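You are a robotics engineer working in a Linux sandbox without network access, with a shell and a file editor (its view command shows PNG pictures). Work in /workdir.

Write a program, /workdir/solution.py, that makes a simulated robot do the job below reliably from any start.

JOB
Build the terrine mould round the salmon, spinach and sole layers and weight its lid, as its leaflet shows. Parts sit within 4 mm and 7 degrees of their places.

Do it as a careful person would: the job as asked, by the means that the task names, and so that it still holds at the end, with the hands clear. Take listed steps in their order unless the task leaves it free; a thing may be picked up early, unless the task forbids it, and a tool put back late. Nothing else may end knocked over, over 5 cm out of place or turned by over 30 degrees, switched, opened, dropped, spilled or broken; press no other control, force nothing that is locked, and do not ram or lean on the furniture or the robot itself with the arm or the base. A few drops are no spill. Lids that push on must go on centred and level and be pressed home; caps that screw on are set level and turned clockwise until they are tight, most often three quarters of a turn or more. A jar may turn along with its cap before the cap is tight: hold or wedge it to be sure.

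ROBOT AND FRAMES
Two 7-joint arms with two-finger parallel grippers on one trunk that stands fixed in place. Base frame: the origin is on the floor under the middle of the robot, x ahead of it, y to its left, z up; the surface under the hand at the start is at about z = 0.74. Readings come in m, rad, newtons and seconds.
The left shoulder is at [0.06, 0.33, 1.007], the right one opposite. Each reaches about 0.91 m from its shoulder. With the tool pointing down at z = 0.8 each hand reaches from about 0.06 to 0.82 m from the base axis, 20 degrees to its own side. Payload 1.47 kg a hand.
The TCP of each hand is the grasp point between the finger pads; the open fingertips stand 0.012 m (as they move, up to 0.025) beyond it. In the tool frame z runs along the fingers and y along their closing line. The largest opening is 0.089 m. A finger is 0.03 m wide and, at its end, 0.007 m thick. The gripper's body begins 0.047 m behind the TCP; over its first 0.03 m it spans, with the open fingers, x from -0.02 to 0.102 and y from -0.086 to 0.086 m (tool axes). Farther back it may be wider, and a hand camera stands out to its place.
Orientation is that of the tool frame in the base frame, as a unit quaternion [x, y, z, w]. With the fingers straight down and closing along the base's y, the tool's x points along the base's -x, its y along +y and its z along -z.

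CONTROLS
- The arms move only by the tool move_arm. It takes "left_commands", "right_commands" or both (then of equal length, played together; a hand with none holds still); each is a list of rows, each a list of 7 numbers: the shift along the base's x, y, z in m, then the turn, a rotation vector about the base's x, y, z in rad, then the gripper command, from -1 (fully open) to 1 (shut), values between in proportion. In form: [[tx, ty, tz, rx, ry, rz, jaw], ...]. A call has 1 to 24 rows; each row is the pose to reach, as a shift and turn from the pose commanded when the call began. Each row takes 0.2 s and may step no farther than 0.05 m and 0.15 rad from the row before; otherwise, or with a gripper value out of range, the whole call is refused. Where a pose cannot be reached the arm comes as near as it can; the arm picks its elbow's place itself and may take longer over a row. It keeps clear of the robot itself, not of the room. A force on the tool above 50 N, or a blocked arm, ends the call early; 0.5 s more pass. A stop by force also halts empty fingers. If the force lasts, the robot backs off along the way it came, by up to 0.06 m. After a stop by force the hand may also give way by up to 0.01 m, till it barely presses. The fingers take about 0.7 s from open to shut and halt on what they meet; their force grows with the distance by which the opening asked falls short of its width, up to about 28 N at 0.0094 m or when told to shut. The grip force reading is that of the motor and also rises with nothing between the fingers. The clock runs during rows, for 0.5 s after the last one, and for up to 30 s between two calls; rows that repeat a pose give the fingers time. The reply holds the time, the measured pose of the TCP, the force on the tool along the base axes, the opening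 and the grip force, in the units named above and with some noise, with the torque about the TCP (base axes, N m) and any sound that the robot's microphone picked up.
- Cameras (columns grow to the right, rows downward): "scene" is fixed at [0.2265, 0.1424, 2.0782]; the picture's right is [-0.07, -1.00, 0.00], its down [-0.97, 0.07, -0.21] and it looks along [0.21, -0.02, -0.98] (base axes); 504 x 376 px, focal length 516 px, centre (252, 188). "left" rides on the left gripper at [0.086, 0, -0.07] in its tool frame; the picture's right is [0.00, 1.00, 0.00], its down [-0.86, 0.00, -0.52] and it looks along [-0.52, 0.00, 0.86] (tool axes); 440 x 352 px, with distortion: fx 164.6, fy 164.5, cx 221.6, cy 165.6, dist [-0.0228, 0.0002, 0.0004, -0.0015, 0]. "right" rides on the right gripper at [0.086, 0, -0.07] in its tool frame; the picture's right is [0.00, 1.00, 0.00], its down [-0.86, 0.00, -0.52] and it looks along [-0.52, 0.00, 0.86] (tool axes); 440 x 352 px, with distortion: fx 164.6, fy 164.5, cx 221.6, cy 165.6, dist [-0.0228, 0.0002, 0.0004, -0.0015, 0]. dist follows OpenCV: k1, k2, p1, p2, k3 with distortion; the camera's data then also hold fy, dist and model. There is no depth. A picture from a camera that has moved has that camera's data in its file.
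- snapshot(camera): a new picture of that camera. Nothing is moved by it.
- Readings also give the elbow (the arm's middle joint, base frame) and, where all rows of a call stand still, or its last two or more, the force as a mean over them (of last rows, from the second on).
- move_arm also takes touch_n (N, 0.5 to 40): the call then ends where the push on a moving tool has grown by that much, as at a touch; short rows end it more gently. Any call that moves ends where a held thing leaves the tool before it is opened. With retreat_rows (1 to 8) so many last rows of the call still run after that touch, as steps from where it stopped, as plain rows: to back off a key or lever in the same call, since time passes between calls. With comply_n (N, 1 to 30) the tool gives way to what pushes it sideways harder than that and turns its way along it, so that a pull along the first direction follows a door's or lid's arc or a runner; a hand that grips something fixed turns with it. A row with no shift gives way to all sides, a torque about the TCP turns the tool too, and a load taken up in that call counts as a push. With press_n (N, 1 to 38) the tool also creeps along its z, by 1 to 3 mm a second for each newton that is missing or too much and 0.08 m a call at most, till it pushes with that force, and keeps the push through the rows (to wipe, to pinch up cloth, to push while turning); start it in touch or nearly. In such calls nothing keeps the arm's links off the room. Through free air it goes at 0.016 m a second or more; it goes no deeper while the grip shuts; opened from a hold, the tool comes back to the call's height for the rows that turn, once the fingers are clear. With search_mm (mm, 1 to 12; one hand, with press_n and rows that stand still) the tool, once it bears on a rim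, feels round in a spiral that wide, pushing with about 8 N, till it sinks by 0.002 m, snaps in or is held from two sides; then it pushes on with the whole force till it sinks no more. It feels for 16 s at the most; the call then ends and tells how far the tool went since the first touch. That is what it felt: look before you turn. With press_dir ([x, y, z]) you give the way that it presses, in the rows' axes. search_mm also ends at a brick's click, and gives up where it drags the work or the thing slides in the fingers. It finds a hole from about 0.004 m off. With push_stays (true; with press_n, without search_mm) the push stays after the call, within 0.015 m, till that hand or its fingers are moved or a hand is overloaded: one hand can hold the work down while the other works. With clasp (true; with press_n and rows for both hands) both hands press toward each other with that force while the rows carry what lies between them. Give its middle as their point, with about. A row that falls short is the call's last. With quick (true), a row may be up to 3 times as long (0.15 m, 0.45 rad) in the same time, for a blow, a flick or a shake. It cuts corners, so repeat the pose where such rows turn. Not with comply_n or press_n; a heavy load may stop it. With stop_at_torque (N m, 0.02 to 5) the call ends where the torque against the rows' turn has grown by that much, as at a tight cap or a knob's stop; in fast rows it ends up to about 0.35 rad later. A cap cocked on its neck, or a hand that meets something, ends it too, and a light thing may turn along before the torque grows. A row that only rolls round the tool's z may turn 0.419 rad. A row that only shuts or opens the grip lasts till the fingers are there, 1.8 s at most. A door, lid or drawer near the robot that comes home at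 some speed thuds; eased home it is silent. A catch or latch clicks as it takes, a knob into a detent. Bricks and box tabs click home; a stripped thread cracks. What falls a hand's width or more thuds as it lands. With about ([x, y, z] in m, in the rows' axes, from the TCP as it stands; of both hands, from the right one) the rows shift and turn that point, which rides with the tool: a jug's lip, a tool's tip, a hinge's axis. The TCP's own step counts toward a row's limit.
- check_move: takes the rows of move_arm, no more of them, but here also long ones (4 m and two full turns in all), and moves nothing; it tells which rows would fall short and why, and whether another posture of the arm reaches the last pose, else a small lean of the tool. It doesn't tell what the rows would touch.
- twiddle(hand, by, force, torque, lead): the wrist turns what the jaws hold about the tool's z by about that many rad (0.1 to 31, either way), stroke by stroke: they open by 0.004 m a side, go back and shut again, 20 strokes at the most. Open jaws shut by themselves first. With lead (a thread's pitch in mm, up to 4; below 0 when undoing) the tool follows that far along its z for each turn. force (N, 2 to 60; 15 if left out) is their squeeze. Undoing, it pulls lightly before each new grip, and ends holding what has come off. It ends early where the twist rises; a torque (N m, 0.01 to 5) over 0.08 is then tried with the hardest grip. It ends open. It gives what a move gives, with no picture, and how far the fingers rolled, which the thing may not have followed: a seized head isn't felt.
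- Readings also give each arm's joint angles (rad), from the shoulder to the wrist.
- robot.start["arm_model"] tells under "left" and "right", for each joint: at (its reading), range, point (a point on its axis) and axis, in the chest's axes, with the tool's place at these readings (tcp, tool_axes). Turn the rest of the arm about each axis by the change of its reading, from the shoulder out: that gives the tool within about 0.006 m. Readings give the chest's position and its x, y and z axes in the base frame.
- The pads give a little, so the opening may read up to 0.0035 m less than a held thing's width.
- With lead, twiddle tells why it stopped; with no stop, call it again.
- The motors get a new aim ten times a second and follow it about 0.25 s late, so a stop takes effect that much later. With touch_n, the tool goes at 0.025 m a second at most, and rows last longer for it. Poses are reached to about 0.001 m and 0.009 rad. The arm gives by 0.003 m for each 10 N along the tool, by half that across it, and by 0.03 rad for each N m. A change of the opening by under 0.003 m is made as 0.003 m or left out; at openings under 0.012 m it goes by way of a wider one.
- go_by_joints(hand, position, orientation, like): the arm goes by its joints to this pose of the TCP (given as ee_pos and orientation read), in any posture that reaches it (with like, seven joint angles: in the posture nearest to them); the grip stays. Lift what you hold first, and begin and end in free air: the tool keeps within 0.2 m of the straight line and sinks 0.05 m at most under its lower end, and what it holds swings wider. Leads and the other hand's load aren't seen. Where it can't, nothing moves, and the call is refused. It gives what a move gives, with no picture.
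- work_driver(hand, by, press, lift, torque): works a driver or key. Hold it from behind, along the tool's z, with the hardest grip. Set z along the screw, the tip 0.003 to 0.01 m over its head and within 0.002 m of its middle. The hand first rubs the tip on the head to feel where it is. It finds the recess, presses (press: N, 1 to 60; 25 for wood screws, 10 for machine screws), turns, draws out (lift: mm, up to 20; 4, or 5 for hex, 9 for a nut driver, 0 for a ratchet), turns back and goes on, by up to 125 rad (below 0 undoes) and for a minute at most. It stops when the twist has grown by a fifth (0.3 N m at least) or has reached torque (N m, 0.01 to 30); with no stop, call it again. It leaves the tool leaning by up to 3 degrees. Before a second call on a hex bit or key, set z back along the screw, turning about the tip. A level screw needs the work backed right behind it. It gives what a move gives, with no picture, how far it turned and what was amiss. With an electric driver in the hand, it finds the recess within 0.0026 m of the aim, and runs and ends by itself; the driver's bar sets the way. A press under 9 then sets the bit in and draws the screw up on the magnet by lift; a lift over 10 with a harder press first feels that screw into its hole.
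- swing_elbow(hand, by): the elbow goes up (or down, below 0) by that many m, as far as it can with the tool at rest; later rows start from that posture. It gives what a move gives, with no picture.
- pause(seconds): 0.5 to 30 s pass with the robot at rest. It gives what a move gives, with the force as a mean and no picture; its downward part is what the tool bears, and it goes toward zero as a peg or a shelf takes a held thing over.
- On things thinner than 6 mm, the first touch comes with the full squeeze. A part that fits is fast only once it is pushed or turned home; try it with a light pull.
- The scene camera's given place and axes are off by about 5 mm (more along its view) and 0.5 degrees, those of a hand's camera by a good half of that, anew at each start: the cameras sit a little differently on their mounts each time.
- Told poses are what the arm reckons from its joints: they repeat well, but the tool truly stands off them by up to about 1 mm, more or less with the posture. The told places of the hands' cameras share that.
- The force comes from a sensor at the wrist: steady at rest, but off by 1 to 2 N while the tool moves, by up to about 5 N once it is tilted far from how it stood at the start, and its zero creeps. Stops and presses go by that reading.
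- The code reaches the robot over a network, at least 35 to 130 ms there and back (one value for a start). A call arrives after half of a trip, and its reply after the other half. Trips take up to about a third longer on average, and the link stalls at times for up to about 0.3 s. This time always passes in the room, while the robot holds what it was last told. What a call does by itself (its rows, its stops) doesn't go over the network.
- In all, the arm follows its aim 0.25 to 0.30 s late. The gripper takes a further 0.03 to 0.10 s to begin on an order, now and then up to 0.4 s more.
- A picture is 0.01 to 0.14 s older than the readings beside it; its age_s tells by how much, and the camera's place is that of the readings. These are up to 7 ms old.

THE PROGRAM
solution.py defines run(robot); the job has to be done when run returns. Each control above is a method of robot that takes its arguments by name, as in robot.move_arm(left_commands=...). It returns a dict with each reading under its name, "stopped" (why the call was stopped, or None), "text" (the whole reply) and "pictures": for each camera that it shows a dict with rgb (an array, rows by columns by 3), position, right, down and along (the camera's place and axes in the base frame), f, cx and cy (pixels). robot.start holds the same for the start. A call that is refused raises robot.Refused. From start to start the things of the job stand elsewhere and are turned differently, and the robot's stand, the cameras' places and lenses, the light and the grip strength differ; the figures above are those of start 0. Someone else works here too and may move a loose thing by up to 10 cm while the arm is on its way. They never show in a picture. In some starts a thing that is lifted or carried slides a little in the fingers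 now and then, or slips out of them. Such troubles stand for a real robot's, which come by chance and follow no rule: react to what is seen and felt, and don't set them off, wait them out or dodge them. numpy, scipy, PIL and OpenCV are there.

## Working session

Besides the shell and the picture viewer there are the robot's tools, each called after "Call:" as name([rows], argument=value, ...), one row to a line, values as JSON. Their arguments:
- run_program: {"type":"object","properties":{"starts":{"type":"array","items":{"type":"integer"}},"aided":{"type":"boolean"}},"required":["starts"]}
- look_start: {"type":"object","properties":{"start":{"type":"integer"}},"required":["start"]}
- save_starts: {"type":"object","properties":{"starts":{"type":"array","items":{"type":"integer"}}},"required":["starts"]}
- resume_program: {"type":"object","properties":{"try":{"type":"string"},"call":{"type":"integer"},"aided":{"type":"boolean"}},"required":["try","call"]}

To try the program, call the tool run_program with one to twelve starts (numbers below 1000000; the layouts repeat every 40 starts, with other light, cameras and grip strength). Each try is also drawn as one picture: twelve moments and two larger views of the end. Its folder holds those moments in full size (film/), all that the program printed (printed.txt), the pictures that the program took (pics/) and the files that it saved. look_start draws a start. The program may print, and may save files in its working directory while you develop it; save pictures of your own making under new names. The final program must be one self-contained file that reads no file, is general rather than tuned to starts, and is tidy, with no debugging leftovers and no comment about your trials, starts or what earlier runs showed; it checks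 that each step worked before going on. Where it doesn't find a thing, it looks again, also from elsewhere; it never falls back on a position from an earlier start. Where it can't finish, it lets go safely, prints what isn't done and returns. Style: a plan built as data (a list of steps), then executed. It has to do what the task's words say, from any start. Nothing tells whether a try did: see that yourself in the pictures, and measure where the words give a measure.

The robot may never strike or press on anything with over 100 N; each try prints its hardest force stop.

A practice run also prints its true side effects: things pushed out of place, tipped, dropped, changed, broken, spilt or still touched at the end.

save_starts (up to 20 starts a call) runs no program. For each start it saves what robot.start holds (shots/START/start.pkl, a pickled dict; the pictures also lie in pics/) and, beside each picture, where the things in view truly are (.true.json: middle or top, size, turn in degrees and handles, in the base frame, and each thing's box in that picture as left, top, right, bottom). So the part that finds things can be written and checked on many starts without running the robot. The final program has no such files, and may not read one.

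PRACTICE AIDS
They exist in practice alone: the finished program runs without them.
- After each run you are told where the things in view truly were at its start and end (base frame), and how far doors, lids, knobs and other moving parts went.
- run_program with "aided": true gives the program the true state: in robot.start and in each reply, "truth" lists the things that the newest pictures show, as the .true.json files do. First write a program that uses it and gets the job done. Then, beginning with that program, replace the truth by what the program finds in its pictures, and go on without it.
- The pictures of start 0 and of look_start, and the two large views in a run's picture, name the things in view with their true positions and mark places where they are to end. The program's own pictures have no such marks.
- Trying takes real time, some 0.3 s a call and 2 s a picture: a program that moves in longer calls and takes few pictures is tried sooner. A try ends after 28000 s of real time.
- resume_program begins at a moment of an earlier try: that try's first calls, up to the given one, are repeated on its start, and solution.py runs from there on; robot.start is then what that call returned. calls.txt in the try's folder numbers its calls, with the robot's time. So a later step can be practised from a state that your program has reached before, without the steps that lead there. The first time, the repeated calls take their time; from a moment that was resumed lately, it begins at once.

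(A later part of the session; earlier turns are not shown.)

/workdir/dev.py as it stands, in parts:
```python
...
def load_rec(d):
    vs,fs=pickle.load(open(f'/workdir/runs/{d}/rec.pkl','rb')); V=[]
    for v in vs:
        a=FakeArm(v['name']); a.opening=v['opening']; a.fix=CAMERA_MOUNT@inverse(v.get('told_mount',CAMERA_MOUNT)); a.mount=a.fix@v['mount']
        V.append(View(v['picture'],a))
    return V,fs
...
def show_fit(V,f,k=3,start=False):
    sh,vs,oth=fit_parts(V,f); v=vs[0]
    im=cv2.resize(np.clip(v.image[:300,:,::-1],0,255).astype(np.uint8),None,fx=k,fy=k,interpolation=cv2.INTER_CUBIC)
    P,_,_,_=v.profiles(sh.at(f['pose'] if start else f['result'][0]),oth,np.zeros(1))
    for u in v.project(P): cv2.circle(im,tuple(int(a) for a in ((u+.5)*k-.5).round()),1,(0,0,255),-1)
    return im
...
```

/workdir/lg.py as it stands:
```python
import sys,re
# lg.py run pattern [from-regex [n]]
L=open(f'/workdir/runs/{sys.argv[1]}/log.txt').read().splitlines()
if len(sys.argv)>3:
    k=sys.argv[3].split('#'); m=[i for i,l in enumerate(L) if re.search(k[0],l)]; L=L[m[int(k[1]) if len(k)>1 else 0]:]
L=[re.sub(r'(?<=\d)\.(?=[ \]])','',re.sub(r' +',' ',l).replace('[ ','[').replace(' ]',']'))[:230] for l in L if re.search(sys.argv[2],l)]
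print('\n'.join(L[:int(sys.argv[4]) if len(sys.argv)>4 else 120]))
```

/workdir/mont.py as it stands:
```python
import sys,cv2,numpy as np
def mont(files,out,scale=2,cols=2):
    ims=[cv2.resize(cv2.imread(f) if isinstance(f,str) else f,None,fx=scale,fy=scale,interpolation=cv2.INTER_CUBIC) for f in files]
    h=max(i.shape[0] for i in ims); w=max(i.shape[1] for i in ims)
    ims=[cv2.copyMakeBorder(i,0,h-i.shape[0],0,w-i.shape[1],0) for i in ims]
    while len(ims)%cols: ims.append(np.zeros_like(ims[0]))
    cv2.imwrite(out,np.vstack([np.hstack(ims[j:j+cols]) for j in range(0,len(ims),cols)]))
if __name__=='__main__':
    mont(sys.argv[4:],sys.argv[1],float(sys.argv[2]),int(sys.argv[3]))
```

```bash
cd /workdir && cat src/f_job.py
```

```text
# ---------------------------------------------------------------- the job

COUNTER = (240, 880, -460, 500)
SURVEY = ((380, 220, 0.5, 0.0), (550, 200, 0.5, 0.0), (660, 150, math.pi, 0.4))   # x, y to the arm's side, roll, lean
NUDGES = ((0, 0), (0, 0), (0.7, 0), (-0.7, 0), (0, 0.7), (0, -0.7), (1.5, 0), (-1.5, 0), (0, 1.4), (0, -1.4))


def heading(pose):
    return math.atan2(pose[1, 0], pose[0, 0])


def square(centre, half):
    return centre[0] - half, centre[0] + half, centre[1] - half, centre[1] + half


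def resting_spread(kind, shift):
    """How far a thing may be from where it was seen. A clamp may stand with one leg on something."""
    height, tilt = (2.5, 0.06) if kind is CLAMP else (0.4, 0.003)
    return shift, shift, height, tilt, tilt, 1e-4 if kind is WEIGHT else shift / np.ptp(kind.shape.places[:, 0]) * 2


def misfit(thing, seat):
    """How far the thing is from the seat: along the seat's x, y and z, and its turn."""
    error = inverse(seat) @ thing.pose
    yaw = 0.0 if thing.kind is WEIGHT else wrapped(heading(error), math.pi)
    return np.array([*error[:3, 3], math.hypot(yaw, math.acos(min(error[2, 2], 1)))])


class Job:
    def __init__(self, robot):
        self.arms = [Arm(robot, name) for name in ("left", "right")]
        self.things = []
        self.base = None

    def every(self, kind):
        return [thing for thing in self.things if thing.kind is kind]

    def besides(self, *things):
        return [other for other in self.things if other not in things]

    def screen(self, *things):
        """What may hide these things."""
        return union(other.shape for other in self.besides(*things) if other.kind not in (RACK, TRAY))

    def use(self, arm):
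        for other in self.arms:
            if other is not arm:
                other.park()

    # ------------------------------------------------------------ finding things

    def survey(self):
        views = []
        for arm in self.arms:
            self.use(arm)
            for x, y, roll, lean in SURVEY:
                arm.travel(arm.over(x, y * arm.side, 985, roll, lean))
                views.append(arm.look())
        return views

    def look_around(self, arm, spot, height):
        self.use(arm)
        views = []
        for roll in (0.6, 2.4, 4.2):
            pose = arm.over(*spot[:2], height, roll) @ level(-20, 45)
            pose = level(*unit(arm.wrist(pose)[:2]) * min(arm.slack(pose) - 35, 0)) @ pose
            (arm.move if views else arm.travel)(pose)
            views.append(arm.look())
        return views

    def locate(self, thing, views, area, rests):
        """Sets the thing's pose to the best match in the area. Returns how good that is."""
        kind, screen, matches = thing.kind, self.screen(thing), [(0.0, thing.pose)]
        for rest in rests:
            for score, pose in itertools.islice(search(kind, rest, views, area, screen), 3):
                if kind.holds and score > matches[0][0]:
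                    pose, share = fit(kind.shape, pose, views, screen, resting_spread(kind, 3))
                    LOG('  candidate', kind.name, pose[:3, 3], round(score, 2), round(share, 2))  # DEV
                    score *= share
                matches.append((score, pose))
                matches.sort(key=lambda match: -match[0])
        score, thing.pose = matches[0]
        LOG('locate', kind.name, thing.pose[:3, 3], round(np.degrees(heading(thing.pose))), round(score, 2))  # DEV
        return score

    def rests(self, kind):
        rests = [level(z=kind.foot)]
        if kind is CLAMP:
            rests.append(level(z=TABLE + 6) @ frame(turn=(SQUARE, 0, 0)) @ level(z=-17))
        return rests

    def calibrate(self, arm, survey):
        """Corrects where the camera sits on the hand, from pictures of the base."""
        views = self.look_around(arm, self.base.pose[:3, 3], 885) + [view for view in survey if view.arm is arm]
        arm.mount = CAMERA_MOUNT
        self.base.pose, share = fit(BASE.shape, self.base.pose, views, Shape(), (5, 5, 0.3, 0.002, 0.002, 0.04),
                                    mount_spread=(2.5, 2.5, 4, 0.005, 0.005, 0.005))
        LOG('calibrate', arm.name, self.base.pose[:3, 3], round(share, 2), (inverse(CAMERA_MOUNT) @ arm.mount)[:3, 3], turn_of(inverse(CAMERA_MOUNT) @ arm.mount) * 1e3)  # DEV
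        return share > 0.45

    def take_stock(self):
        self.base = Thing(BASE, level(z=TABLE), level())
        self.things = [self.base]
        for _ in range(3):
            views = self.survey()
            self.locate(self.base, views, COUNTER, self.rests(BASE))
            if all(self.calibrate(arm, views) for arm in self.arms[::-1]):
                break
        else:
            raise Trouble("the base was not found")
        for kind in (TRAY, SALMON, SPINACH, SOLE, RACK, CLAMP, CLAMP, WEIGHT, WEIGHT, LID):
            thing = Thing(kind, level(z=TABLE))
            area = square(self.every(TRAY)[0].pose[:2, 3], 110) if kind in (SALMON, SPINACH, SOLE) else COUNTER
            self.locate(thing, views, area, self.rests(kind))
            self.things.append(thing)
            if kind is RACK:
                self.things += [Thing(wall, thing.pose @ slot) for wall, slot in RACK_SLOTS]

    def find_again(self, thing, doubts):
        """Looks round the place where the thing was last seen and, if that fails, over the whole counter."""
        spot = thing.pose[:3, 3]
        if doubts < 2:
            arm = min(self.arms, key=lambda arm: np.linalg.norm(spot - arm.shoulder))
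            arm.set_opening(WIDEST)
            if self.locate(thing, self.look_around(arm, spot, HIGH), square(spot, 140), self.rests(thing.kind)) > 0.1:
                return
        if self.locate(thing, self.survey(), COUNTER, self.rests(thing.kind)) < 0.06:
            raise Trouble(f"the {thing.kind.name} was not found")

    def sight(self, thing, views, shift):
        """Corrects a loose thing's pose from near pictures, of which the last has to show it."""
        kind, screen = thing.kind, self.screen(thing)
        pose, _ = fit(kind.shape, thing.pose, views, screen, resting_spread(kind, shift))
        _, share = fit(kind.shape, pose, views[-1:], screen, resting_spread(kind, 0.3))
        LOG('sight', kind.name, pose[:3, 3], pose[:3, 3] - thing.pose[:3, 3], turn_of(pose @ inverse(thing.pose)) * 1e3, round(share, 2))  # DEV
        if share < 0.5:
            raise Trouble(f"the {kind.name} is not where it was")
        thing.pose = pose

    def sight_mould(self, views, shift):
        """Corrects the pose of the base with all that is built on it."""
        built = [thing for thing in self.things if thing.place is not None]
        before = self.base.pose
        shape = union(thing.shape for thing in built).at(inverse(before))
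        pose, share = fit(shape, level(*before[:2, 3], TABLE, heading(before)), views, self.screen(*built),
                          (shift, shift, 0.6, 0.002, 0.002, shift / 150))
        LOG('mould', pose[:3, 3], (inverse(before) @ pose)[:3, 3], turn_of(inverse(before) @ pose) * 1e3, round(share, 2))  # DEV
        if share < 0.4:
            raise Trouble("the mould is not where it was")
        for thing in built:
            thing.pose = pose @ inverse(before) @ thing.pose

    def sight_load(self, thing, grip, view):
        """Where the thing is, which may have slid down in the fingers. Returns by how much."""
        shape, pose = thing.kind.held or thing.kind.shape, view.tool @ inverse(grip.tool)
        drops = np.arange(-3, grip.hold.depth, 0.5)
        scores = slide_scores(shape, pose, view, self.screen(thing), drops)
        slide = drops[np.argmax(scores + 0.06 * (abs(drops) < 1))]
        LOG('load', thing.kind.name, slide, '%.2f/%.2f' % (scores.max(), scores[abs(drops - slide) > 2.5].max()))  # DEV
        slide = slide if slide > 1.2 else 0.0
        thing.pose = raised(pose, -slide)
        return slide

    # ------------------------------------------------------------ handling things

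    def choose(self, step):
        """The next part of the step, its place and its grip, such that the other part can follow."""
        loose = [thing for thing in self.every(step.kind) if thing.place is None]
        free = [place for place in step.places if not any(thing.place is place for thing in self.things)]
        lift = max(step.entries, default=0) + 14
        moves = list(itertools.product(loose, free))
        astray = [(thing, place) for thing, place in moves if np.linalg.norm(misfit(thing, self.base.pose @ place)[:2]) < 20]
        plans = [astray[:1]] if astray else [zip(loose, places) for places in itertools.permutations(free)]
        plans = [[(thing, place, choose_grip(self.arms, thing, self.base.pose @ place, lift, self.besides(thing)))
                  for thing, place in plan] for plan in plans]
        plan = min(plans, key=lambda moves: sum(grip.cost if grip else 1e3 for _, _, grip in moves))
        thing, place, grip = min(plan, key=lambda move: move[2].cost if move[2] else 1e3)
        if grip is None:
            raise Defeat(f"no grip takes the {step.kind.name} to its place")
        LOG('\nCHOOSE', thing.kind.name, thing.pose[:3, 3], place[:3, 3], grip.arm.name, 'cost %.1f' % grip.cost, 'tilt %.0f' % np.degrees(np.arcsin((thing.pose @ grip.tool)[2, 0])), 'depth', grip.hold.depth)  # DEV
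        return thing, place, grip

    def clear_height(self, load, start, goal, ignored=()):
        """How high the TCP has to be for the load, given in the tool frame, to pass over what lies between two poses."""
        way = np.linspace(start[:2, 3], goal[:2, 3], 20)
        places = union(other.shape for other in self.besides(*ignored)).places
        passed = np.linalg.norm(places[:, None, :2] - way, axis=2).min(1) < 125
        hang = max((pose[2, 3] - apply(pose, load.places)[:, 2]).max() for pose in (start, goal))
        return places[passed, 2].max(initial=TABLE) + hang + 24

    def pick(self, thing, grip):
        """Looks at the thing from above and from close by, and takes hold of it."""
        arm, hold = grip.arm, grip.hold
        self.use(arm)
        arm.set_opening(hold.width + hold.room)
        tool = thing.pose @ grip.tool
        aside = (thing.pose - tool @ CAMERA_MOUNT)[:2, 3]
        overhead = level(*unit(aside) * np.clip(np.linalg.norm(aside) - 30, 0, 60)) @ tool
        height = max(self.clear_height(hand(arm.asked), tool, overhead) - tool[2, 3], 60)
        arm.travel(arm.within_reach(raised(overhead, height)))
        views = [arm.look()]
        self.sight(thing, views, 4)
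        arm.move(raised(thing.pose @ grip.tool, height))
        arm.move(raised(thing.pose @ grip.tool, hold.depth + 6), 15)
        self.sight(thing, views + [arm.look()], 1.5)
        if arm.move(raised(thing.pose @ grip.tool, 3), 3, touch=3) or arm.move(thing.pose @ grip.tool, 1.5, touch=3):
            raise Trouble(f"the fingers met something beside the {thing.kind.name}")
        arm.set_opening(hold.squeeze)
        self.check_hold(thing, grip)
        view = arm.look()
        slip = inverse(view.tool @ inverse(grip.tool) @ hold.face) @ thing.pose @ hold.face
        LOG('slip', slip[:3, 3], turn_of(slip) * 1e3, 'w %.1f/%.1f' % (arm.opening, arm.squeeze))  # DEV
        grip.tool = hold.face @ inverse(frame(slip[:3, 3] * (1, 0, 1), turn_of(slip) * (0, 1, 0))) @ inverse(hold.face) @ grip.tool

    def check_hold(self, thing, grip):
        if abs(grip.arm.opening - grip.hold.width + 0.8) > 2.5 or grip.arm.squeeze < 1.5:
            raise Trouble(f"the {thing.kind.name} is not in the fingers")

    def carry(self, thing, grip, goal):
        """Takes the thing over what is on its way, and down to the goal."""
        arm = grip.arm
        load = hand(arm.opening) + thing.kind.shape.at(inverse(grip.tool))
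        height = max(self.clear_height(load, arm.pose, goal, [thing]), goal[2, 3], arm.pose[2, 3] + 25)
        arm.lift(20, 7)
        self.check_hold(thing, grip)
        arm.rise(height)
        arm.move(raised(goal, height - goal[2, 3]), 30)
        if height > goal[2, 3] + 2:
            arm.move(goal, 15)
        self.check_hold(thing, grip)

    def aim(self, thing, grip, step, place, shift):
        """From one picture of both: the seat on the mould, and how far the held thing has slid."""
        view = grip.arm.look()
        slide = self.sight_load(thing, grip, view)
        self.sight_mould([view], shift)
        mouth, strays = np.array([0, 0, max(step.entries, default=0.0)]), []
        for guide in self.every(step.guides):
            guide.pose, share = fit(guide.kind.shape, guide.pose, [view], self.screen(guide), (0.5, 0.5, 0.2, 0.002, 0.002, 0.003))
            flip = level(yaw=round(heading(inverse(self.base.pose @ guide.place) @ guide.pose) / math.pi) * math.pi)
            strays.append(apply(guide.pose @ flip @ inverse(guide.place) @ place, mouth) - apply(self.base.pose @ place, mouth))
            LOG('guide', misfit(guide, self.base.pose @ guide.place) * (1, 1, 1, 1e3), round(share, 2))  # DEV
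        stray = np.mean(strays, axis=0)[:2] if strays else (0, 0)
        base = level(*self.base.pose[:3, 3], heading(self.base.pose))
        return level(*stray) @ base @ place, slide

    def insert(self, thing, grip, step, place):
        """Brings the held thing down through each narrow opening till it stands on its seat."""
        arm, entries = grip.arm, step.entries or (0,)

        def lower(height, stride, shift=(0, 0), touch=2.5):
            touched = arm.move(seat @ level(*shift, height + slide) @ grip.flip @ grip.tool, stride, touch)
            self.check_hold(thing, grip)
            return touched

        def reached():
            return (inverse(seat) @ arm.pose @ inverse(grip.tool))[2, 3] - slide

        self.carry(thing, grip, raised(self.base.pose @ place @ grip.flip @ grip.tool, entries[0] + 24))
        seat, slide = self.aim(thing, grip, step, place, 3)
        for entry, following in zip(entries, entries[1:] + (None,)):
            berth = np.array([0, math.copysign(step.berth, place[1, 3]) if following else 0])
            for nudge in NUDGES:
                lower(entry + 6, 4, berth + nudge)
                seat, slide = self.aim(thing, grip, step, place, 1)
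                touched = lower(entry + 3, 1.5, berth + nudge)
                touched = touched or entry and lower(entry - 3.5, 0.7, berth + nudge)
                touched = touched or following and lower(following + 6, 3, berth + nudge)
                LOG('entry', entry, nudge, touched, 'height %.1f' % reached())  # DEV
                if not touched or not entry or reached() < 2:
                    break
                arm.lift(5, 2.5)
            else:
                raise Trouble(f"the {thing.kind.name} does not go in")
        floor = max(grip.hold.short - slide, -3) if grip.hold.short else -3
        touched = touched or reached() > max(floor, 0) + 4 and lower(max(floor, 0) + 3, 3, nudge, touch=4)
        touched = touched or lower(floor, 0.7, nudge, touch=1.5)
        LOG('seat', touched, 'height %.1f' % reached())  # DEV
        thing.pose = raised(arm.pose @ inverse(grip.tool), -slide)

    def let_go(self, grip):
        grip.arm.set_opening(grip.hold.width + 12)
        grip.arm.lift(25, 8)
        grip.arm.lift(35, 20)

    def inspect(self, thing, arm, step, place):
        """Looks along and across the mould to see that the thing sits in its place now that the fingers are off it."""
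        views = [arm.look()]
        across = min((self.base.pose @ level(yaw=turn) @ DOWN @ level(-75) for turn in (SQUARE, -SQUARE)),
                     key=lambda pose: (not 0.4 < arm.roll(pose) < 5.9, -arm.slack(raised(pose, 140))))
        height = max(self.clear_height(hand(arm.opening), arm.pose, across), TABLE + 130)
        arm.rise(height)
        arm.move(raised(across, height - across[2, 3]))
        views.append(arm.look())
        kind, screen = thing.kind, self.screen(thing)
        pose, drops = level(*thing.pose[:2, 3], TABLE + place[2, 3], heading(thing.pose)), np.arange(-26, 3.0)
        scores = sum(slide_scores(kind.shape, pose, view, screen, drops) for view in views)
        thing.pose = raised(pose, -drops[np.argmax(scores + 0.1 * (abs(drops) < 2))])
        self.sight_mould(views, 1)
        thing.pose, share = fit(kind.shape, thing.pose, views, screen, (1.5, 1.5, 0.6, 0.006, 0.006, 1e-4 if kind is WEIGHT else 0.02))
        error = misfit(thing, self.base.pose @ place)
        LOG('INSPECT', thing.kind.name, round(share, 2), error * (1, 1, 1, 1e3), drops[scores.argmax()], '%.2f/%.2f' % (scores.max(), scores[abs(drops - drops[scores.argmax()]) > 2.5].max()))  # DEV
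        if share < 0.45:
            raise Trouble(f"the {kind.name} is not seen in its place")
        return all(abs(error) < step.tolerance)

    def do(self, step):
        doubts = 0
        for _ in range(7):
            thing, place, grip = self.choose(step)
            try:
                self.pick(thing, grip)
                self.insert(thing, grip, step, place)
                self.let_go(grip)
                if self.inspect(thing, grip.arm, step, place):
                    thing.place = place
            except Trouble as trouble:
                LOG('TROUBLE', trouble)  # DEV
                if "go in" in str(trouble) or "mould" in str(trouble):
                    raise
                self.let_go(grip)
                self.find_again(thing, doubts)
                doubts += 1
            if all(other.place is not None for other in self.every(step.kind)):
                return
        raise Defeat(f"the {step.kind.name} is not in its place")


def run(robot):
    job = Job(robot)
    try:
        job.take_stock()
        for step in PLAN:
            job.do(step)
    except (Trouble, Defeat) as trouble:
        print("Not done:", trouble)
        LOG('TROUBLE', trouble)  # DEV
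        return
    for arm in job.arms:
        arm.park()
    print("The mould is built.")
```

```bash
cd /workdir && ls runs | tail -8; for s in 6 4 1 3; do echo "=== $s"; python3 lg.py 015_start$s '^(CHOOSE|INSPECT|entry|seat|TROUB|guide)' | cut -c1-130; done
```

```text
014_start0
014_start9
015_start1
015_start2
015_start3
015_start4
015_start6
015_start9
=== 6
CHOOSE salmon layer [495.8 -273.6 744.5] [0 0 18] right cost 0.8 tilt -0 depth 14.5
entry 0 (0, 0) None height 2.8
seat True height 0.2
INSPECT salmon layer 0.84 [1 -0.2 -0.4 4.1] 1.0 1.33/1.25
CHOOSE salmon layer [576.4 -13.2 757.4] [0 0 18] left cost 1.7 tilt 0 depth 14.5
entry 0 (0, 0) None height 3.3
seat True height -0.4
INSPECT salmon layer 0.87 [0.8 0.2 0.4 7] 0.0 1.38/1.00
CHOOSE salmon layer [575.2 -12.7 757.8] [0 0 18] left cost 1.5 tilt 0 depth 14.5
entry 0 (0, 0) None height 3.2
seat True height -0.2
INSPECT salmon layer 0.91 [0.4 0.3 0.2 3] 0.0 1.41/0.90
CHOOSE spinach layer [573.6 -268.6 744.3] [0 0 35] right cost 0.0 tilt -0 depth 14.5
entry 0 (0, 0) None height 2.5
seat True height 0.0
INSPECT spinach layer 0.79 [-0.7 -0.3 -1.3 3.3] 2.0 1.18/0.96
CHOOSE sole layer [417.6 -277.7 744.5] [0 0 52] right cost 0.0 tilt -0 depth 14.5
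entry 0 (0, 0) None height 3.2
seat True height -0.2
INSPECT sole layer 0.66 [1 0.1 -0.6 2.2] 2.0 1.10/1.01
CHOOSE sole layer [576.3 -13.4 791.2] [0 0 52] left cost 0.0 tilt -0 depth 14.5
entry 0 (0, 0) None height 3.3
seat True height -1.0
INSPECT sole layer 0.71 [-0.1 0.3 -0.3 1.8] 0.0 1.18/0.49
CHOOSE long wall [520 214.2 748] [0 29.1 8] left cost 1.1 tilt 0 depth 17
TROUBLE the left arm was stopped: stopped in row 4 (left hand): the held thing left the tool; the commanded pose is now the measur
CHOOSE long wall [518.4 214.8 747.9] [0 29.1 8] left cost 1.1 tilt -0 depth 17
entry 61 (0, 0) False height 15.9
entry 10 (0, 0) None height 6.6
seat False height 6.1
INSPECT long wall 0.74 [-0.2 -0.1 -0.1 4.7] 0.0 1.41/0.76
CHOOSE long wall [568 214.7 748] [0 -29.1 8] left cost 1.1 tilt 0 depth 17
entry 61 (0, 0) False height 16.0
entry 10 (0, 0) None height 6.1
seat False height 5.7
INSPECT long wall 0.7 [-0.2 -1.2 -1.3 6.6] 1.0 1.15/0.66
CHOOSE end wall [471.5 258.8 748] [-74.5 0 8] left cost 1.0 tilt 0 depth 23
guide [-0 0.2 -0.1 5.6] 0.55
guide [-0.3 -0.8 -1.3 7] 0.76
guide [0 0.5 -0.1 4.9] 0.54
guide [-0.3 -0.5 -1.2 7.7] 0.78
entry 74 (0, 0) None height 69.8
seat False height 11.1
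INSPECT end wall 0.96 [0.1 0.5 -1.4 8.8] 1.0 1.39/0.76
CHOOSE end wall [472.5 168.8 748] [74.5 0 8] left cost 1.1 tilt 0 depth 23
guide [-0.4 0.6 -0.1 6] 0.52
guide [-0.2 -0.3 -1.2 6.6] 0.81
guide [-0.2 0.7 -0.1 6.3] 0.57
guide [-0.1 -0.1 -1.2 5.9] 0.8
entry 74 (0, 0) None height 70.4
seat False height 11.9
INSPECT end wall 0.97 [0 0.4 -0.6 1.8] 0.0 1.29/0.74
CHOOSE clamp [421.9 58.9 740.1] [-74.5 0 60] right cost 0.2 tilt 0 depth 21
guide [-0.2 0.9 -0.1 4.6] 0.61
guide [-0.2 -0.4 -1.2 5.5] 0.68
guide [-0.1 1 -0.1 3.9] 0.48
guide [-0.3 -0.6 -1.2 5.3] 0.8
entry 22 (0, 0) True height 21.2
guide [-0.1 1 -0.2 2.8] 0.53
guide [-0.2 -0.8 -1.2 5.1] 0.77
entry 22 (0, 0) True height 21.3
guide [0 1 -0.2 2.2] 0.47
guide [-0.2 -0.8 -1.2 4.9] 0.8
entry 22 (0.7, 0) True height 21.3
guide [0 0.9 -0.2 1.8] 0.49
guide [-0.1 -0.8 -1.1 4.7] 0.82
entry 22 (-0.7, 0) True height 21.2
guide [0.1 0.9 -0.2 1.7] 0.51
guide [-0 -0.8 -1.1 4.5] 0.83
entry 22 (0, 0.7) True height 21.5
guide [-0.1 0.6 -0.2 1.6] 0.53
guide [-0.1 -0.8 -1.2 4.3] 0.8
entry 22 (0, -0.7) True height 21.1
guide [-0.1 0.6 -0.2 1.9] 0.56
guide [-0.1 -0.9 -1.1 4.3] 0.79
entry 22 (1.5, 0) True height 21.2
guide [-0 0.4 -0.2 2.2] 0.55
guide [0 -0.9 -1.1 4.2] 0.8
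entry 22 (-1.5, 0) True height 21.3
guide [0 0.3 -0.2 2.5] 0.48
guide [0 -1.1 -1.1 4.3] 0.82
entry 22 (0, 1.4) True height 21.0
guide [0 0.3 -0.2 2.4] 0.58
guide [0 -1 -1.1 4.3] 0.8
entry 22 (0, -1.4) True height 21.1
TROUBLE the clamp does not go in
TROUBLE the clamp does not go in
=== 4
CHOOSE salmon layer [611.8 -324 744.3] [0 0 18] right cost 0.1 tilt -0 depth 14.5
entry 0 (0, 0) None height 3.3
seat True height 0.1
INSPECT salmon layer 0.86 [0.2 -0 0.3 4.2] 0.0 1.38/0.95
CHOOSE spinach layer [691 -322 744] [0 0 35] right cost 0.9 tilt -0 depth 14.5
entry 0 (0, 0) None height 3.0
seat True height -0.2
INSPECT spinach layer 0.89 [-0.7 -0 -1 4.9] 2.0 1.60/0.82
CHOOSE sole layer [533.8 -324.7 744] [0 0 52] right cost 0.1 tilt -0 depth 14.5
entry 0 (0, 0) None height 2.5
seat True height -0.3
INSPECT sole layer 0.73 [0.3 -0.7 -0.4 6.7] 1.0 1.20/0.77
CHOOSE long wall [683.6 166.8 748] [0 29.1 8] left cost 1.7 tilt -10 depth 17
entry 61 (0, 0) False height 16.1
entry 10 (0, 0) None height 6.9
seat False height 6.7
INSPECT long wall 0.75 [-0 -0.7 -0.9 3.8] 2.0 1.04/0.84
CHOOSE long wall [635.9 171.6 748] [0 -29.1 8] right cost 3.3 tilt 25 depth 17
entry 61 (0, 0) False height 15.9
entry 10 (0, 0) True height 7.8
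entry 10 (0, 0) True height 8.7
entry 10 (0.7, 0) True height 7.4
entry 10 (-0.7, 0) True height 14.3
entry 10 (0, 0.7) True height 8.1
entry 10 (0, -0.7) None height 7.2
seat False height 5.8
INSPECT long wall 0.74 [0.4 -2 0.2 4.8] 0.0 1.37/0.76
CHOOSE end wall [583.6 131.6 748] [-74.5 0 8] right cost 1.2 tilt 5 depth 23
guide [0.2 -2 0.3 4.9] 0.82
guide [0.2 -1 -1 3.6] 0.47
guide [0.1 -1.8 0.3 4] 0.79
guide [-0.1 -1.4 -1 3.4] 0.44
entry 74 (0, 0) None height 70.9
seat False height 12.5
INSPECT end wall 0.92 [-1.4 0.4 -1.1 6.9] 1.0 1.28/0.78
CHOOSE end wall [592.6 221.2 748] [74.5 0 8] left cost 1.2 tilt -5 depth 23
guide [0.2 -1.5 0.3 4.9] 0.81
guide [0.4 -1.7 -1 3.8] 0.33
guide [0.3 -1.4 0.2 5.5] 0.79
guide [0.5 -2.2 -0.9 3] 0.42
entry 74 (0, 0) None height 70.9
seat False height 12.5
INSPECT end wall 0.9 [-1.1 -0.5 0.1 12.9] 0.0 1.31/1.01
CHOOSE clamp [446.4 -13.4 740.2] [-74.5 0 60] right cost 0.2 tilt 0 depth 21
guide [0.2 -1.3 0.2 4.5] 0.77
guide [0.6 -1.8 -0.9 3.9] 0.35
guide [0.1 -1 0.1 4.4] 0.81
guide [0.7 -1.7 -0.9 3.9] 0.33
entry 22 (0, 0) True height 22.1
guide [-0 -0.8 0.1 3.9] 0.8
guide [0.9 -1.7 -0.9 4] 0.36
entry 22 (0, 0) True height 22.3
guide [-0 -0.6 0 3.8] 0.82
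guide [1 -1.7 -0.9 3.9] 0.4
entry 22 (0.7, 0) True height 22.2
guide [-0.1 -0.4 0 4.4] 0.79
guide [1.2 -1.8 -0.8 3.6] 0.35
entry 22 (-0.7, 0) True height 22.2
guide [-0.1 -0.2 0 4.5] 0.82
guide [1.3 -1.7 -0.8 3.5] 0.37
entry 22 (0, 0.7) True height 22.3
guide [-0.1 -0.1 0 4.6] 0.82
guide [1.4 -1.7 -0.8 3.2] 0.35
entry 22 (0, -0.7) True height 22.3
guide [-0.1 -0.1 0 5.4] 0.82
guide [1.5 -1.7 -0.7 3.1] 0.38
entry 22 (1.5, 0) True height 22.7
guide [-0.1 -0.1 0 5.8] 0.84
guide [1.5 -1.6 -0.7 3] 0.32
entry 22 (-1.5, 0) True height 22.4
guide [-0.1 -0 0 6.3] 0.84
guide [1.6 -1.7 -0.7 2.9] 0.41
entry 22 (0, 1.4) True height 22.4
guide [-0.1 0 0 6.4] 0.78
guide [1.6 -1.9 -0.7 2.6] 0.31
entry 22 (0, -1.4) True height 22.4
TROUBLE the clamp does not go in
TROUBLE the clamp does not go in
=== 1
CHOOSE salmon layer [625.1 -374.1 744.2] [0 0 18] right cost 0.8 tilt -5 depth 14.5
entry 0 (0, 0) None height 3.5
seat True height 0.0
INSPECT salmon layer 0.84 [0.9 -0.1 -0.7 1.5] 1.0 1.33/1.27
CHOOSE salmon layer [623 -114.4 757] [0 0 18] right cost 1.5 tilt -10 depth 14.5
entry 0 (0, 0) None height 3.0
seat True height -0.5
INSPECT salmon layer 0.9 [-0.5 -0.2 0.2 3.4] 2.0 1.20/1.20
CHOOSE spinach layer [704.2 -372.1 743.8] [0 0 35] right cost 3.2 tilt -0 depth 14.5
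entry 0 (0, 0) None height 2.9
seat True height -1.7
INSPECT spinach layer 0.75 [-6 0.2 -0.4 3.1] 0.0 0.98/0.83
CHOOSE spinach layer [621.7 -121 774.5] [0 0 35] right cost 0.0 tilt 0 depth 14.5
entry 0 (0, 0) None height 3.1
seat True height -0.1
INSPECT spinach layer 0.74 [-2.1 -0.3 -1.7 1.5] 2.0 1.07/0.88
CHOOSE spinach layer [623 -117.7 773.3] [0 0 35] right cost 0.0 tilt -0 depth 14.5
entry 0 (0, 0) None height 3.4
seat True height -1.7
INSPECT spinach layer 0.41 [0.5 1.8 15.4 2.6] -15.0 0.85/0.84
TROUBLE the spinach layer is not seen in its place
TROUBLE the spinach layer was not found
=== 3
CHOOSE salmon layer [482.5 -155.5 744.4] [0 0 18] left cost 0.1 tilt -0 depth 14.5
entry 0 (0, 0) None height 3.4
seat True height -0.1
INSPECT salmon layer 0.82 [-0.5 0.3 0.5 3.5] -1.0 1.37/0.87
CHOOSE spinach layer [560.7 -160.2 744.4] [0 0 35] right cost 0.1 tilt -0 depth 14.5
entry 0 (0, 0) None height 3.1
seat True height -1.3
INSPECT spinach layer 0.72 [-0.2 0 1.9 2.3] -2.0 1.24/1.14
CHOOSE sole layer [404.3 -150.6 744.3] [0 0 52] left cost 0.0 tilt -0 depth 14.5
entry 0 (0, 0) None height 3.3
seat True height 0.1
INSPECT sole layer 0.57 [0.5 0.1 -0.5 5.9] 0.0 1.24/0.55
CHOOSE long wall [520 316.2 748] [0 29.1 8] left cost 1.0 tilt 0 depth 17
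entry 61 (0, 0) False height 16.2
entry 10 (0, 0) None height 7.1
seat False height 3.5
INSPECT long wall 0.72 [-0.5 -1.5 0 6.5] -1.0 1.15/0.95
CHOOSE long wall [568 316.7 748] [0 -29.1 8] left cost 1.0 tilt 0 depth 17
entry 61 (0, 0) False height 16.0
entry 10 (0, 0) None height 8.6
seat True height 8.2
INSPECT long wall 0.61 [-0.3 -2.1 -0.3 6.8] 0.0 0.80/0.74
CHOOSE end wall [472.5 270.8 748] [74.5 0 8] left cost 1.0 tilt 0 depth 23
TROUBLE the left arm was stopped: stopped in row 8 (left hand): the held thing left the tool; the commanded pose is now the measur
CHOOSE end wall [472.2 360.3 748.1] [74.5 0 8] left cost 1.0 tilt 0 depth 23
guide [-0.5 -1.9 -0 5.9] 0.45
guide [-0.3 -2 -0.3 7] 0.76
guide [-0.5 -2.4 -0.1 5.1] 0.42
guide [-0.1 -1.8 -0.3 7.1] 0.76
entry 74 (0, 0) None height 70.3
seat False height 12.5
INSPECT end wall 0.5 [-1.2 1.2 13.1 4.6] -13.0 0.65/0.37
CHOOSE end wall [538.6 162.6 761.2] [74.5 0 8] left cost 1.6 tilt 0 depth 23
guide [-0.4 -2.3 -0.1 5.2] 0.37
guide [0.1 -1.8 -0.3 6.7] 0.79
guide [-0.2 -2.2 -0.1 5.3] 0.42
guide [0.1 -1.6 -0.3 8] 0.76
entry 74 (0, 0) None height 70.5
seat False height 2.5
INSPECT end wall 0.42 [-1.8 1 0.1 1.4] -23.0 0.41/0.39
TROUBLE the end wall is not seen in its place
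CHOOSE end wall [300.1 -240.7 748] [74.5 0 8] left cost 1.0 tilt 0 depth 23
TROUBLE the end wall is not where it was
CHOOSE end wall [300 -240.4 748] [74.5 0 8] left cost 1.0 tilt 0 depth 23
TROUBLE the end wall is not where it was
CHOOSE end wall [300.1 -240.6 748] [74.5 0 8] left cost 1.0 tilt 0 depth 23
TROUBLE the end wall is not where it was
CHOOSE end wall [350.8 -230.2 748] [74.5 0 8] left cost 1.0 tilt -0 depth 23
TROUBLE the end wall is not where it was
TROUBLE the end wall is not in its place
```

View /workdir/start0/pics/000_scene.png

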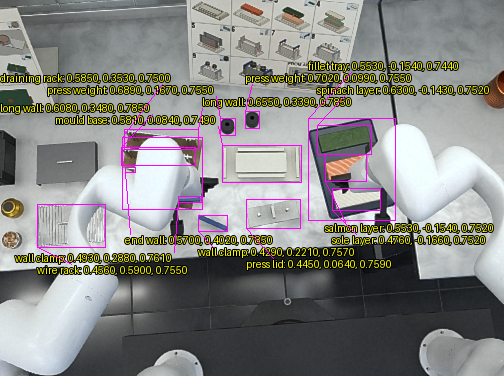

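```bash
cd /workdir && ls runs/015_start6 runs/015_start6/film; cat runs/015_start6/printed.txt | head; for s in 6 4 1 3; do echo "=== $s"; python3 lg.py 015_start$s '^(calib|mould|sight (sp|sa|so)|slip|load|CHOOSE|INSPECT)' 'calib' 42| cut -c1-130; done
```

```text
runs/015_start6:
calls.txt
film
film.png
log.txt
pics
printed.txt
rec.pkl
solution.py

runs/015_start6/film:
00_0s.png
01_28s.png
02_53s.png
03_106s.png
04_138s.png
05_172s.png
06_227s.png
07_284s.png
08_350s.png
09_433s.png
10_537s.png
11_634s.png
Not done: the clamp does not go in
=== 6
calibrate right [576 -14.3 739.8] 0.72 [0.2 -1.8 -3] [0.9 -1.7 3.6]
calibrate left [575.2 -13.5 739.7] 0.79 [1.2 0.4 -0.4] [-1.4 1 -1.7]
CHOOSE salmon layer [495.8 -273.6 744.5] [0 0 18] right cost 0.8 tilt -0 depth 14.5
sight salmon layer [496.3 -273.2 744.2] [0.5 0.5 -0.3] [-0.3 0 -2.6] 0.99
sight salmon layer [496.3 -273.2 743.9] [0.1 -0 -0.3] [-1.2 0 0.1] 0.95
slip [0.2 0.2 -0.6] [-0.2 1 2.2] w 46.8/4.5
load salmon layer -0.5 0.63/0.41
mould [576.4 -14.1 739.5] [-0.6 -1.2 -0.1] [-0.7 -0.5 -4.6] 0.66
load salmon layer -0.5 0.59/0.43
mould [576.5 -14 739.8] [0.1 -0.1 0.2] [-0 -0.5 -0.5] 0.69
mould [576.1 -14.2 739.8] [-0.2 0.3 0] [-0.5 0.3 1.9] 0.69
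INSPECT salmon layer 0.84 [1 -0.2 -0.4 4.1] 1.0 1.33/1.25
CHOOSE salmon layer [576.4 -13.2 757.4] [0 0 18] left cost 1.7 tilt 0 depth 14.5
sight salmon layer [575.5 -12.9 757.5] [-0.8 0.3 0.1] [0.4 -0 1.9] 0.87
sight salmon layer [575.6 -12.7 757.5] [0.1 0.2 0.1] [0.7 -0 -0.7] 0.83
slip [-0.2 0.3 -1] [0.9 -0.1 -2.8] w 46.3/4.2
load salmon layer -0.5 0.61/0.39
mould [575.2 -13.4 739.8] [0.8 0.9 -0] [0.6 -0 2.2] 0.58
load salmon layer -0.5 0.57/0.41
mould [575.1 -13.5 739.7] [-0 0.1 -0] [0.2 -0.9 -0.2] 0.58
mould [575.4 -13.5 739.4] [-0 -0.3 -0.3] [-0.6 0.5 -2.6] 0.7
INSPECT salmon layer 0.87 [0.8 0.2 0.4 7] 0.0 1.38/1.00
CHOOSE salmon layer [575.2 -12.7 757.8] [0 0 18] left cost 1.5 tilt 0 depth 14.5
sight salmon layer [574.9 -12.9 757.8] [-0.3 -0.2 -0] [0.1 -0 -1] 0.87
sight salmon layer [574.9 -12.8 757.6] [-0 0.1 -0.1] [0.4 0 0.8] 0.87
slip [-0.2 0.6 -0.2] [-0.5 2.2 0] w 46.3/4.8
load salmon layer 0.0 0.63/0.39
mould [575 -13.5 739.8] [-0 0.4 0.4] [0.5 0.5 0.7] 0.55
load salmon layer 0.0 0.59/0.47
mould [575.1 -13.2 739.9] [0.3 -0.1 0.1] [0.1 -0.7 -1.1] 0.58
mould [575.2 -13.3 739.8] [-0.1 -0 -0.1] [-0.5 -0.9 1.2] 0.71
INSPECT salmon layer 0.91 [0.4 0.3 0.2 3] 0.0 1.41/0.90
CHOOSE spinach layer [573.6 -268.6 744.3] [0 0 35] right cost 0.0 tilt -0 depth 14.5
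sight spinach layer [574.4 -269 744.2] [0.8 -0.4 -0.2] [-0.1 0.1 -2] 0.63
sight spinach layer [574.2 -267.1 744.3] [-0.2 1.9 0.1] [1.1 0.1 1] 0.61
slip [0.7 -0.2 -0.2] [1 -4 0.7] w 46.3/5.0
load spinach layer 0.5 0.63/0.49
mould [576.2 -14.5 740] [-1.1 -1.1 0.2] [0.2 2.1 3] 0.64
load spinach layer 0.5 0.63/0.48
mould [576.4 -14.2 740.1] [0.2 -0.2 0.1] [-0 0 -0.7] 0.66
mould [576.4 -14.4 739.9] [-0.2 0 -0.2] [-0.5 -0.8 -1.5] 0.63
INSPECT spinach layer 0.79 [-0.7 -0.3 -1.3 3.3] 2.0 1.18/0.96
=== 4
calibrate right [662.4 -92.3 740] 0.8 [-0.9 -1.7 0.7] [-0.5 -0.8 -2.2]
calibrate left [661.7 -92.3 740] 0.85 [-4.3 -1.5 0.2] [1.8 2.5 -2.2]
CHOOSE salmon layer [611.8 -324 744.3] [0 0 18] right cost 0.1 tilt -0 depth 14.5
sight salmon layer [610.7 -323.2 744.1] [-1.1 0.8 -0.2] [0.2 -0.1 -3.8] 0.98
sight salmon layer [610.5 -322.7 743.6] [-0.1 0.5 -0.4] [-0.8 0 -0.2] 0.97
slip [-0 0.5 -0.8] [-3.5 2.4 4.3] w 46.0/6.2
load salmon layer 0.0 0.68/0.44
mould [662.4 -92.4 740] [-0.1 -0.8 0] [-0.6 -0.4 3.8] 0.6
load salmon layer 0.0 0.63/0.51
mould [662.1 -91.9 739.8] [0.4 0.3 -0.2] [-0.1 -0.5 -3.1] 0.59
mould [662.8 -92.1 739.6] [-0.2 -0.7 -0.1] [-0.8 -1.3 2.7] 0.7
INSPECT salmon layer 0.86 [0.2 -0 0.3 4.2] 0.0 1.38/0.95
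CHOOSE spinach layer [691 -322 744] [0 0 35] right cost 0.9 tilt -0 depth 14.5
sight spinach layer [688.5 -319.9 744] [-2.5 2 0] [0.4 0 -4.9] 0.87
sight spinach layer [688.3 -319.9 744] [-0.2 0 -0] [0.5 0.1 0.9] 0.63
slip [-0.2 0.2 -0.2] [2.1 0.8 5] w 46.4/6.3
load spinach layer 0.5 0.66/0.46
mould [662.5 -92.6 740.2] [-0.5 0.3 0.6] [0.9 1.8 2.5] 0.75
load spinach layer 0.5 0.72/0.40
mould [662.3 -92.2 740.1] [0.3 0.2 -0.1] [0.2 -0.1 -0.6] 0.67
mould [662.7 -92.2 740] [0 -0.4 -0.1] [-0.8 -1.5 -1.5] 0.68
INSPECT spinach layer 0.89 [-0.7 -0 -1 4.9] 2.0 1.60/0.82
CHOOSE sole layer [533.8 -324.7 744] [0 0 52] right cost 0.1 tilt -0 depth 14.5
sight sole layer [532.5 -323.7 743.8] [-1.3 1 -0.2] [0.2 -0 -3.6] 1.0
sight sole layer [532.5 -323.6 743.6] [-0 0.1 -0.2] [-0.1 -0 -0.3] 1.0
slip [0 0.1 0.1] [2.6 -5 -1.4] w 46.0/7.2
load sole layer 0.0 0.59/0.33
mould [662.6 -92.3 740.1] [-0.1 0.1 0.1] [0.7 1.8 -1.6] 0.72
load sole layer 0.5 0.63/0.31
mould [662.5 -92.5 740.2] [-0.2 0.1 0.1] [-0.1 -0.3 2.3] 0.67
mould [662.7 -92.5 739.8] [0.1 -0.2 -0.4] [-0.4 -0.2 -1.4] 0.68
INSPECT sole layer 0.73 [0.3 -0.7 -0.4 6.7] 1.0 1.20/0.77
CHOOSE long wall [683.6 166.8 748] [0 29.1 8] left cost 1.7 tilt -10 depth 17
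slip [-0.3 -0.3 -0.1] [-1.9 3.6 0.7] w 4.0/26.6
load long wall -0.5 0.66/0.34
mould [660.8 -92.4 739.9] [0.1 1.9 0.1] [0.5 -0.2 2.7] 0.66
load long wall -0.5 0.64/0.32
mould [661.1 -91.4 740.3] [0.9 -0.3 0.4] [0.4 0.8 -1.2] 0.64
load long wall 0.5 0.67/0.30
mould [661.4 -91.9 740.7] [-0.5 -0.4 0.4] [0.4 -0.3 1.3] 0.68
mould [660.9 -91.6 740.7] [0.3 0.5 0] [0.1 -0.5 -3.5] 0.56
INSPECT long wall 0.75 [-0 -0.7 -0.9 3.8] 2.0 1.04/0.84
=== 1
calibrate right [622.9 -115 739.9] 0.73 [-0.8 2.1 1.9] [-1 -6.6 2.4]
calibrate left [623.1 -114.6 739.9] 0.83 [1.5 -1.5 3.3] [0.1 3.4 -6.6]
CHOOSE salmon layer [625.1 -374.1 744.2] [0 0 18] right cost 0.8 tilt -5 depth 14.5
sight salmon layer [624.5 -372.7 744.1] [-0.6 1.4 -0] [0 -0.1 7.8] 0.99
sight salmon layer [624.4 -372.4 743.9] [-0.1 0.3 -0.2] [-0.7 0.1 -1] 0.98
slip [0.3 0 -0.1] [0.4 2.2 -3.6] w 46.8/3.7
load salmon layer -0.5 0.68/0.37
mould [622.6 -115 739.8] [-0.6 0.4 -0.1] [1.5 -0.3 0.7] 0.72
load salmon layer -0.5 0.66/0.36
mould [622.8 -115.2 739.9] [-0.1 -0.2 0.1] [-0 -0.2 -3.3] 0.69
mould [622.8 -115.2 739.8] [-0 0 -0.1] [-0.2 -1 1.9] 0.67
INSPECT salmon layer 0.84 [0.9 -0.1 -0.7 1.5] 1.0 1.33/1.27
CHOOSE salmon layer [623 -114.4 757] [0 0 18] right cost 1.5 tilt -10 depth 14.5
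sight salmon layer [623 -114.8 757.2] [-0 -0.4 0.2] [-0 -0.1 1.6] 0.89
sight salmon layer [622.9 -114.4 757.2] [-0.1 0.4 0] [0.3 -0 -0] 0.83
slip [0.3 0.1 -0.9] [-1.8 -1.4 1.1] w 46.4/4.3
load salmon layer -0.5 0.69/0.29
mould [622.6 -114.7 739.7] [0.4 0.3 -0.1] [0.1 0.9 2.6] 0.73
load salmon layer -0.5 0.60/0.25
mould [622.7 -115.3 739.7] [-0.6 -0.2 0] [0.1 -0.3 -2.6] 0.7
mould [622.8 -115.2 740] [0.2 -0.1 0.3] [-0.2 1 2.1] 0.67
INSPECT salmon layer 0.9 [-0.5 -0.2 0.2 3.4] 2.0 1.20/1.20
CHOOSE spinach layer [704.2 -372.1 743.8] [0 0 35] right cost 3.2 tilt -0 depth 14.5
sight spinach layer [702.9 -379.2 743.9] [-1.4 -7.1 0] [-0.1 -0 -2.1] 0.62
sight spinach layer [702.6 -377.2 743.5] [-0.3 2 -0.3] [1.3 0 -5.7] 0.78
slip [0.2 -0.1 -0.2] [4.9 -1.1 2.7] w 46.4/4.3
load spinach layer 2.0 0.75/0.53
mould [622.3 -115.3 739.7] [-0.2 0.5 -0.3] [0 -0.3 1.9] 0.59
load spinach layer 1.5 0.74/0.51
mould [622.5 -115.4 739.6] [-0.1 -0.2 -0.1] [0.1 -0.8 -1.7] 0.51
mould [623 -115.1 739.9] [0.4 -0.4 0.4] [0.2 0.7 1.2] 0.65
INSPECT spinach layer 0.75 [-6 0.2 -0.4 3.1] 0.0 0.98/0.83
CHOOSE spinach layer [621.7 -121 774.5] [0 0 35] right cost 0.0 tilt 0 depth 14.5
sight spinach layer [623.3 -113.4 774.5] [1.6 7.6 -0] [0.2 0 0.6] 0.64
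sight spinach layer [622.2 -118.3 774.5] [-1.1 -4.9 0] [-0.5 0.2 -0.9] 0.84
slip [0.6 -0.1 0.1] [-1.9 4.8 2.5] w 46.4/4.1
load spinach layer 0.5 0.78/0.39
mould [622.4 -115.2 739.5] [-0.3 0.5 -0.4] [-0.3 -0.2 -2.1] 0.6
load spinach layer 0.5 0.78/0.37
mould [622.6 -115.4 739.6] [-0.1 -0.3 0.1] [-0 -0.5 -0.2] 0.55
mould [623.1 -115.5 740] [-0 -0.5 0.4] [0.1 0.4 1.9] 0.64
INSPECT spinach layer 0.74 [-2.1 -0.3 -1.7 1.5] 2.0 1.07/0.88
=== 3
calibrate right [538.8 89.6 739.9] 0.76 [0.9 3 -3.3] [-0.8 -1.7 4]
calibrate left [539.3 90.1 739.9] 0.75 [3 1.7 -2.2] [-2.6 -2.4 -4.1]
CHOOSE salmon layer [482.5 -155.5 744.4] [0 0 18] left cost 0.1 tilt -0 depth 14.5
sight salmon layer [482.5 -155.4 744.2] [-0 0.1 -0.1] [0 -0 6.9] 0.99
sight salmon layer [482.4 -154.9 744.1] [-0.1 0.5 -0.2] [-0.2 0.1 0.2] 0.91
slip [-0.4 0.1 -0.1] [-3.9 -4.8 3.3] w 46.4/3.9
load salmon layer 0.0 0.68/0.44
mould [538.8 89.7 740.3] [-0.4 0.5 0.4] [-0.3 0.5 0] 0.52
load salmon layer 0.0 0.66/0.46
mould [538.7 89.6 740.4] [-0.1 0.2 0.1] [-0.2 -1 1.3] 0.65
mould [539.5 90.2 740.1] [0.6 -0.8 -0.3] [-0.1 0.7 -1.9] 0.63
INSPECT salmon layer 0.82 [-0.5 0.3 0.5 3.5] -1.0 1.37/0.87
CHOOSE spinach layer [560.7 -160.2 744.4] [0 0 35] right cost 0.1 tilt -0 depth 14.5
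sight spinach layer [560.3 -153.3 744.4] [-0.4 6.9 0] [0.3 0 1.4] 0.71
sight spinach layer [560 -156.9 744.4] [-0.3 -3.7 0] [1.1 -0.1 0.2] 0.8
slip [0.3 -0.4 -0.5] [-0.3 5.9 -1.5] w 46.8/4.5
load spinach layer 3.0 0.66/0.52
mould [539.2 89.2 740] [-1 0.2 -0.1] [0.4 0.1 0.1] 0.64
load spinach layer 2.0 0.62/0.42
mould [539.3 89.4 740] [0.2 -0.1 0] [-0.1 0.2 0.7] 0.65
mould [539 89.6 739.8] [0.2 0.2 -0.2] [-0.4 -0.2 0.3] 0.69
INSPECT spinach layer 0.72 [-0.2 0 1.9 2.3] -2.0 1.24/1.14
CHOOSE sole layer [404.3 -150.6 744.3] [0 0 52] left cost 0.0 tilt -0 depth 14.5
sight sole layer [404.6 -150.3 744.3] [0.3 0.3 -0] [0.1 0 6.6] 1.0
sight sole layer [404.6 -150.1 744.2] [-0 0.2 -0.1] [0.1 0 -0.1] 0.97
slip [-0.2 0.3 0.2] [2.5 -4.2 -0.7] w 46.4/5.6
load sole layer -0.5 0.58/0.39
mould [538.9 89.5 740.3] [-0.1 0.1 0.5] [0.3 0.6 1.6] 0.53
load sole layer -0.5 0.58/0.42
mould [538.9 89.6 740.3] [0.1 -0 -0.1] [0.1 -0.4 0.7] 0.52
mould [539.4 89.6 740.3] [-0 -0.4 0] [0.1 -0.5 -1.1] 0.64
INSPECT sole layer 0.57 [0.5 0.1 -0.5 5.9] 0.0 1.24/0.55
CHOOSE long wall [520 316.2 748] [0 29.1 8] left cost 1.0 tilt 0 depth 17
slip [0 0.2 -0.5] [-1.2 -0.2 3.3] w 4.0/25.4
load long wall 3.0 0.54/0.48
mould [538.5 89.4 740.1] [-0.2 0.9 -0.2] [-0.4 0.5 -1.3] 0.74
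load long wall 3.5 0.57/0.42
mould [538.3 89.6 740.1] [0.2 0.3 -0] [0.4 -0.1 0.5] 0.76
load long wall 3.0 0.64/0.40
mould [538.6 89.4 740.3] [-0.2 -0.3 0.2] [0.8 -0.2 0.2] 0.69
mould [538.2 89.7 740.4] [0.3 0.4 0.2] [-0.8 0.1 1.8] 0.65
INSPECT long wall 0.72 [-0.5 -1.5 0 6.5] -1.0 1.15/0.95
```

```bash
cd /workdir && cat > q1.py <<'E'
from dev import *
ims=[]
for run in ('015_start1','015_start3'):
    V,F=load_rec(run)
    ks=[i for i,f in enumerate(F) if f['who']=='sight' and abs(f['pose'][2,3]-744)<2 and len(f['shape'][0])==1]
    print(run,[(i,F[i]['views'],F[i]['result'][0][:3,3].round(1).tolist()) for i in ks])
    sp=[i for i in ks][4:8]
    for i in (sp[1],sp[3]):
        im=show_fit(V,F[i],3); ims.append(im[150:750,200:1120])
cv2.imwrite('v/a.png',np.vstack([np.hstack(ims[:2]),np.hstack(ims[2:])]))
E
python3 q1.py
```

```text
015_start1 [(11, [12], [624.5, -372.7, 744.1]), (12, [12], [624.5, -372.7, 744.1]), (13, [12, 13], [624.4, -372.4, 743.9]), (14, [13], [624.3, -372.3, 743.8]), (27, [26], [702.9, -379.2, 743.9]), (28, [26], [702.8, -379.2, 743.9]), (29, [26, 27], [702.6, -377.2, 743.5]), (30, [27], [702.6, -377.2, 743.4])]
015_start3 [(14, [12], [482.5, -155.4, 744.2]), (15, [12], [482.5, -155.4, 744.2]), (16, [12, 13], [482.4, -154.9, 744.1]), (17, [13], [482.3, -154.9, 744.1]), (22, [19], [560.3, -153.3, 744.4]), (23, [19], [560.3, -153.3, 744.4]), (24, [19, 20], [560.0, -156.9, 744.4]), (25, [20], [560.0, -156.9, 744.5]), (30, [26], [404.6, -150.3, 744.3]), (31, [26], [404.6, -150.3, 744.3]), (32, [26, 27], [404.6, -150.1, 744.2]), (33, [27], [404.6, -150.1, 744.2])]
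```

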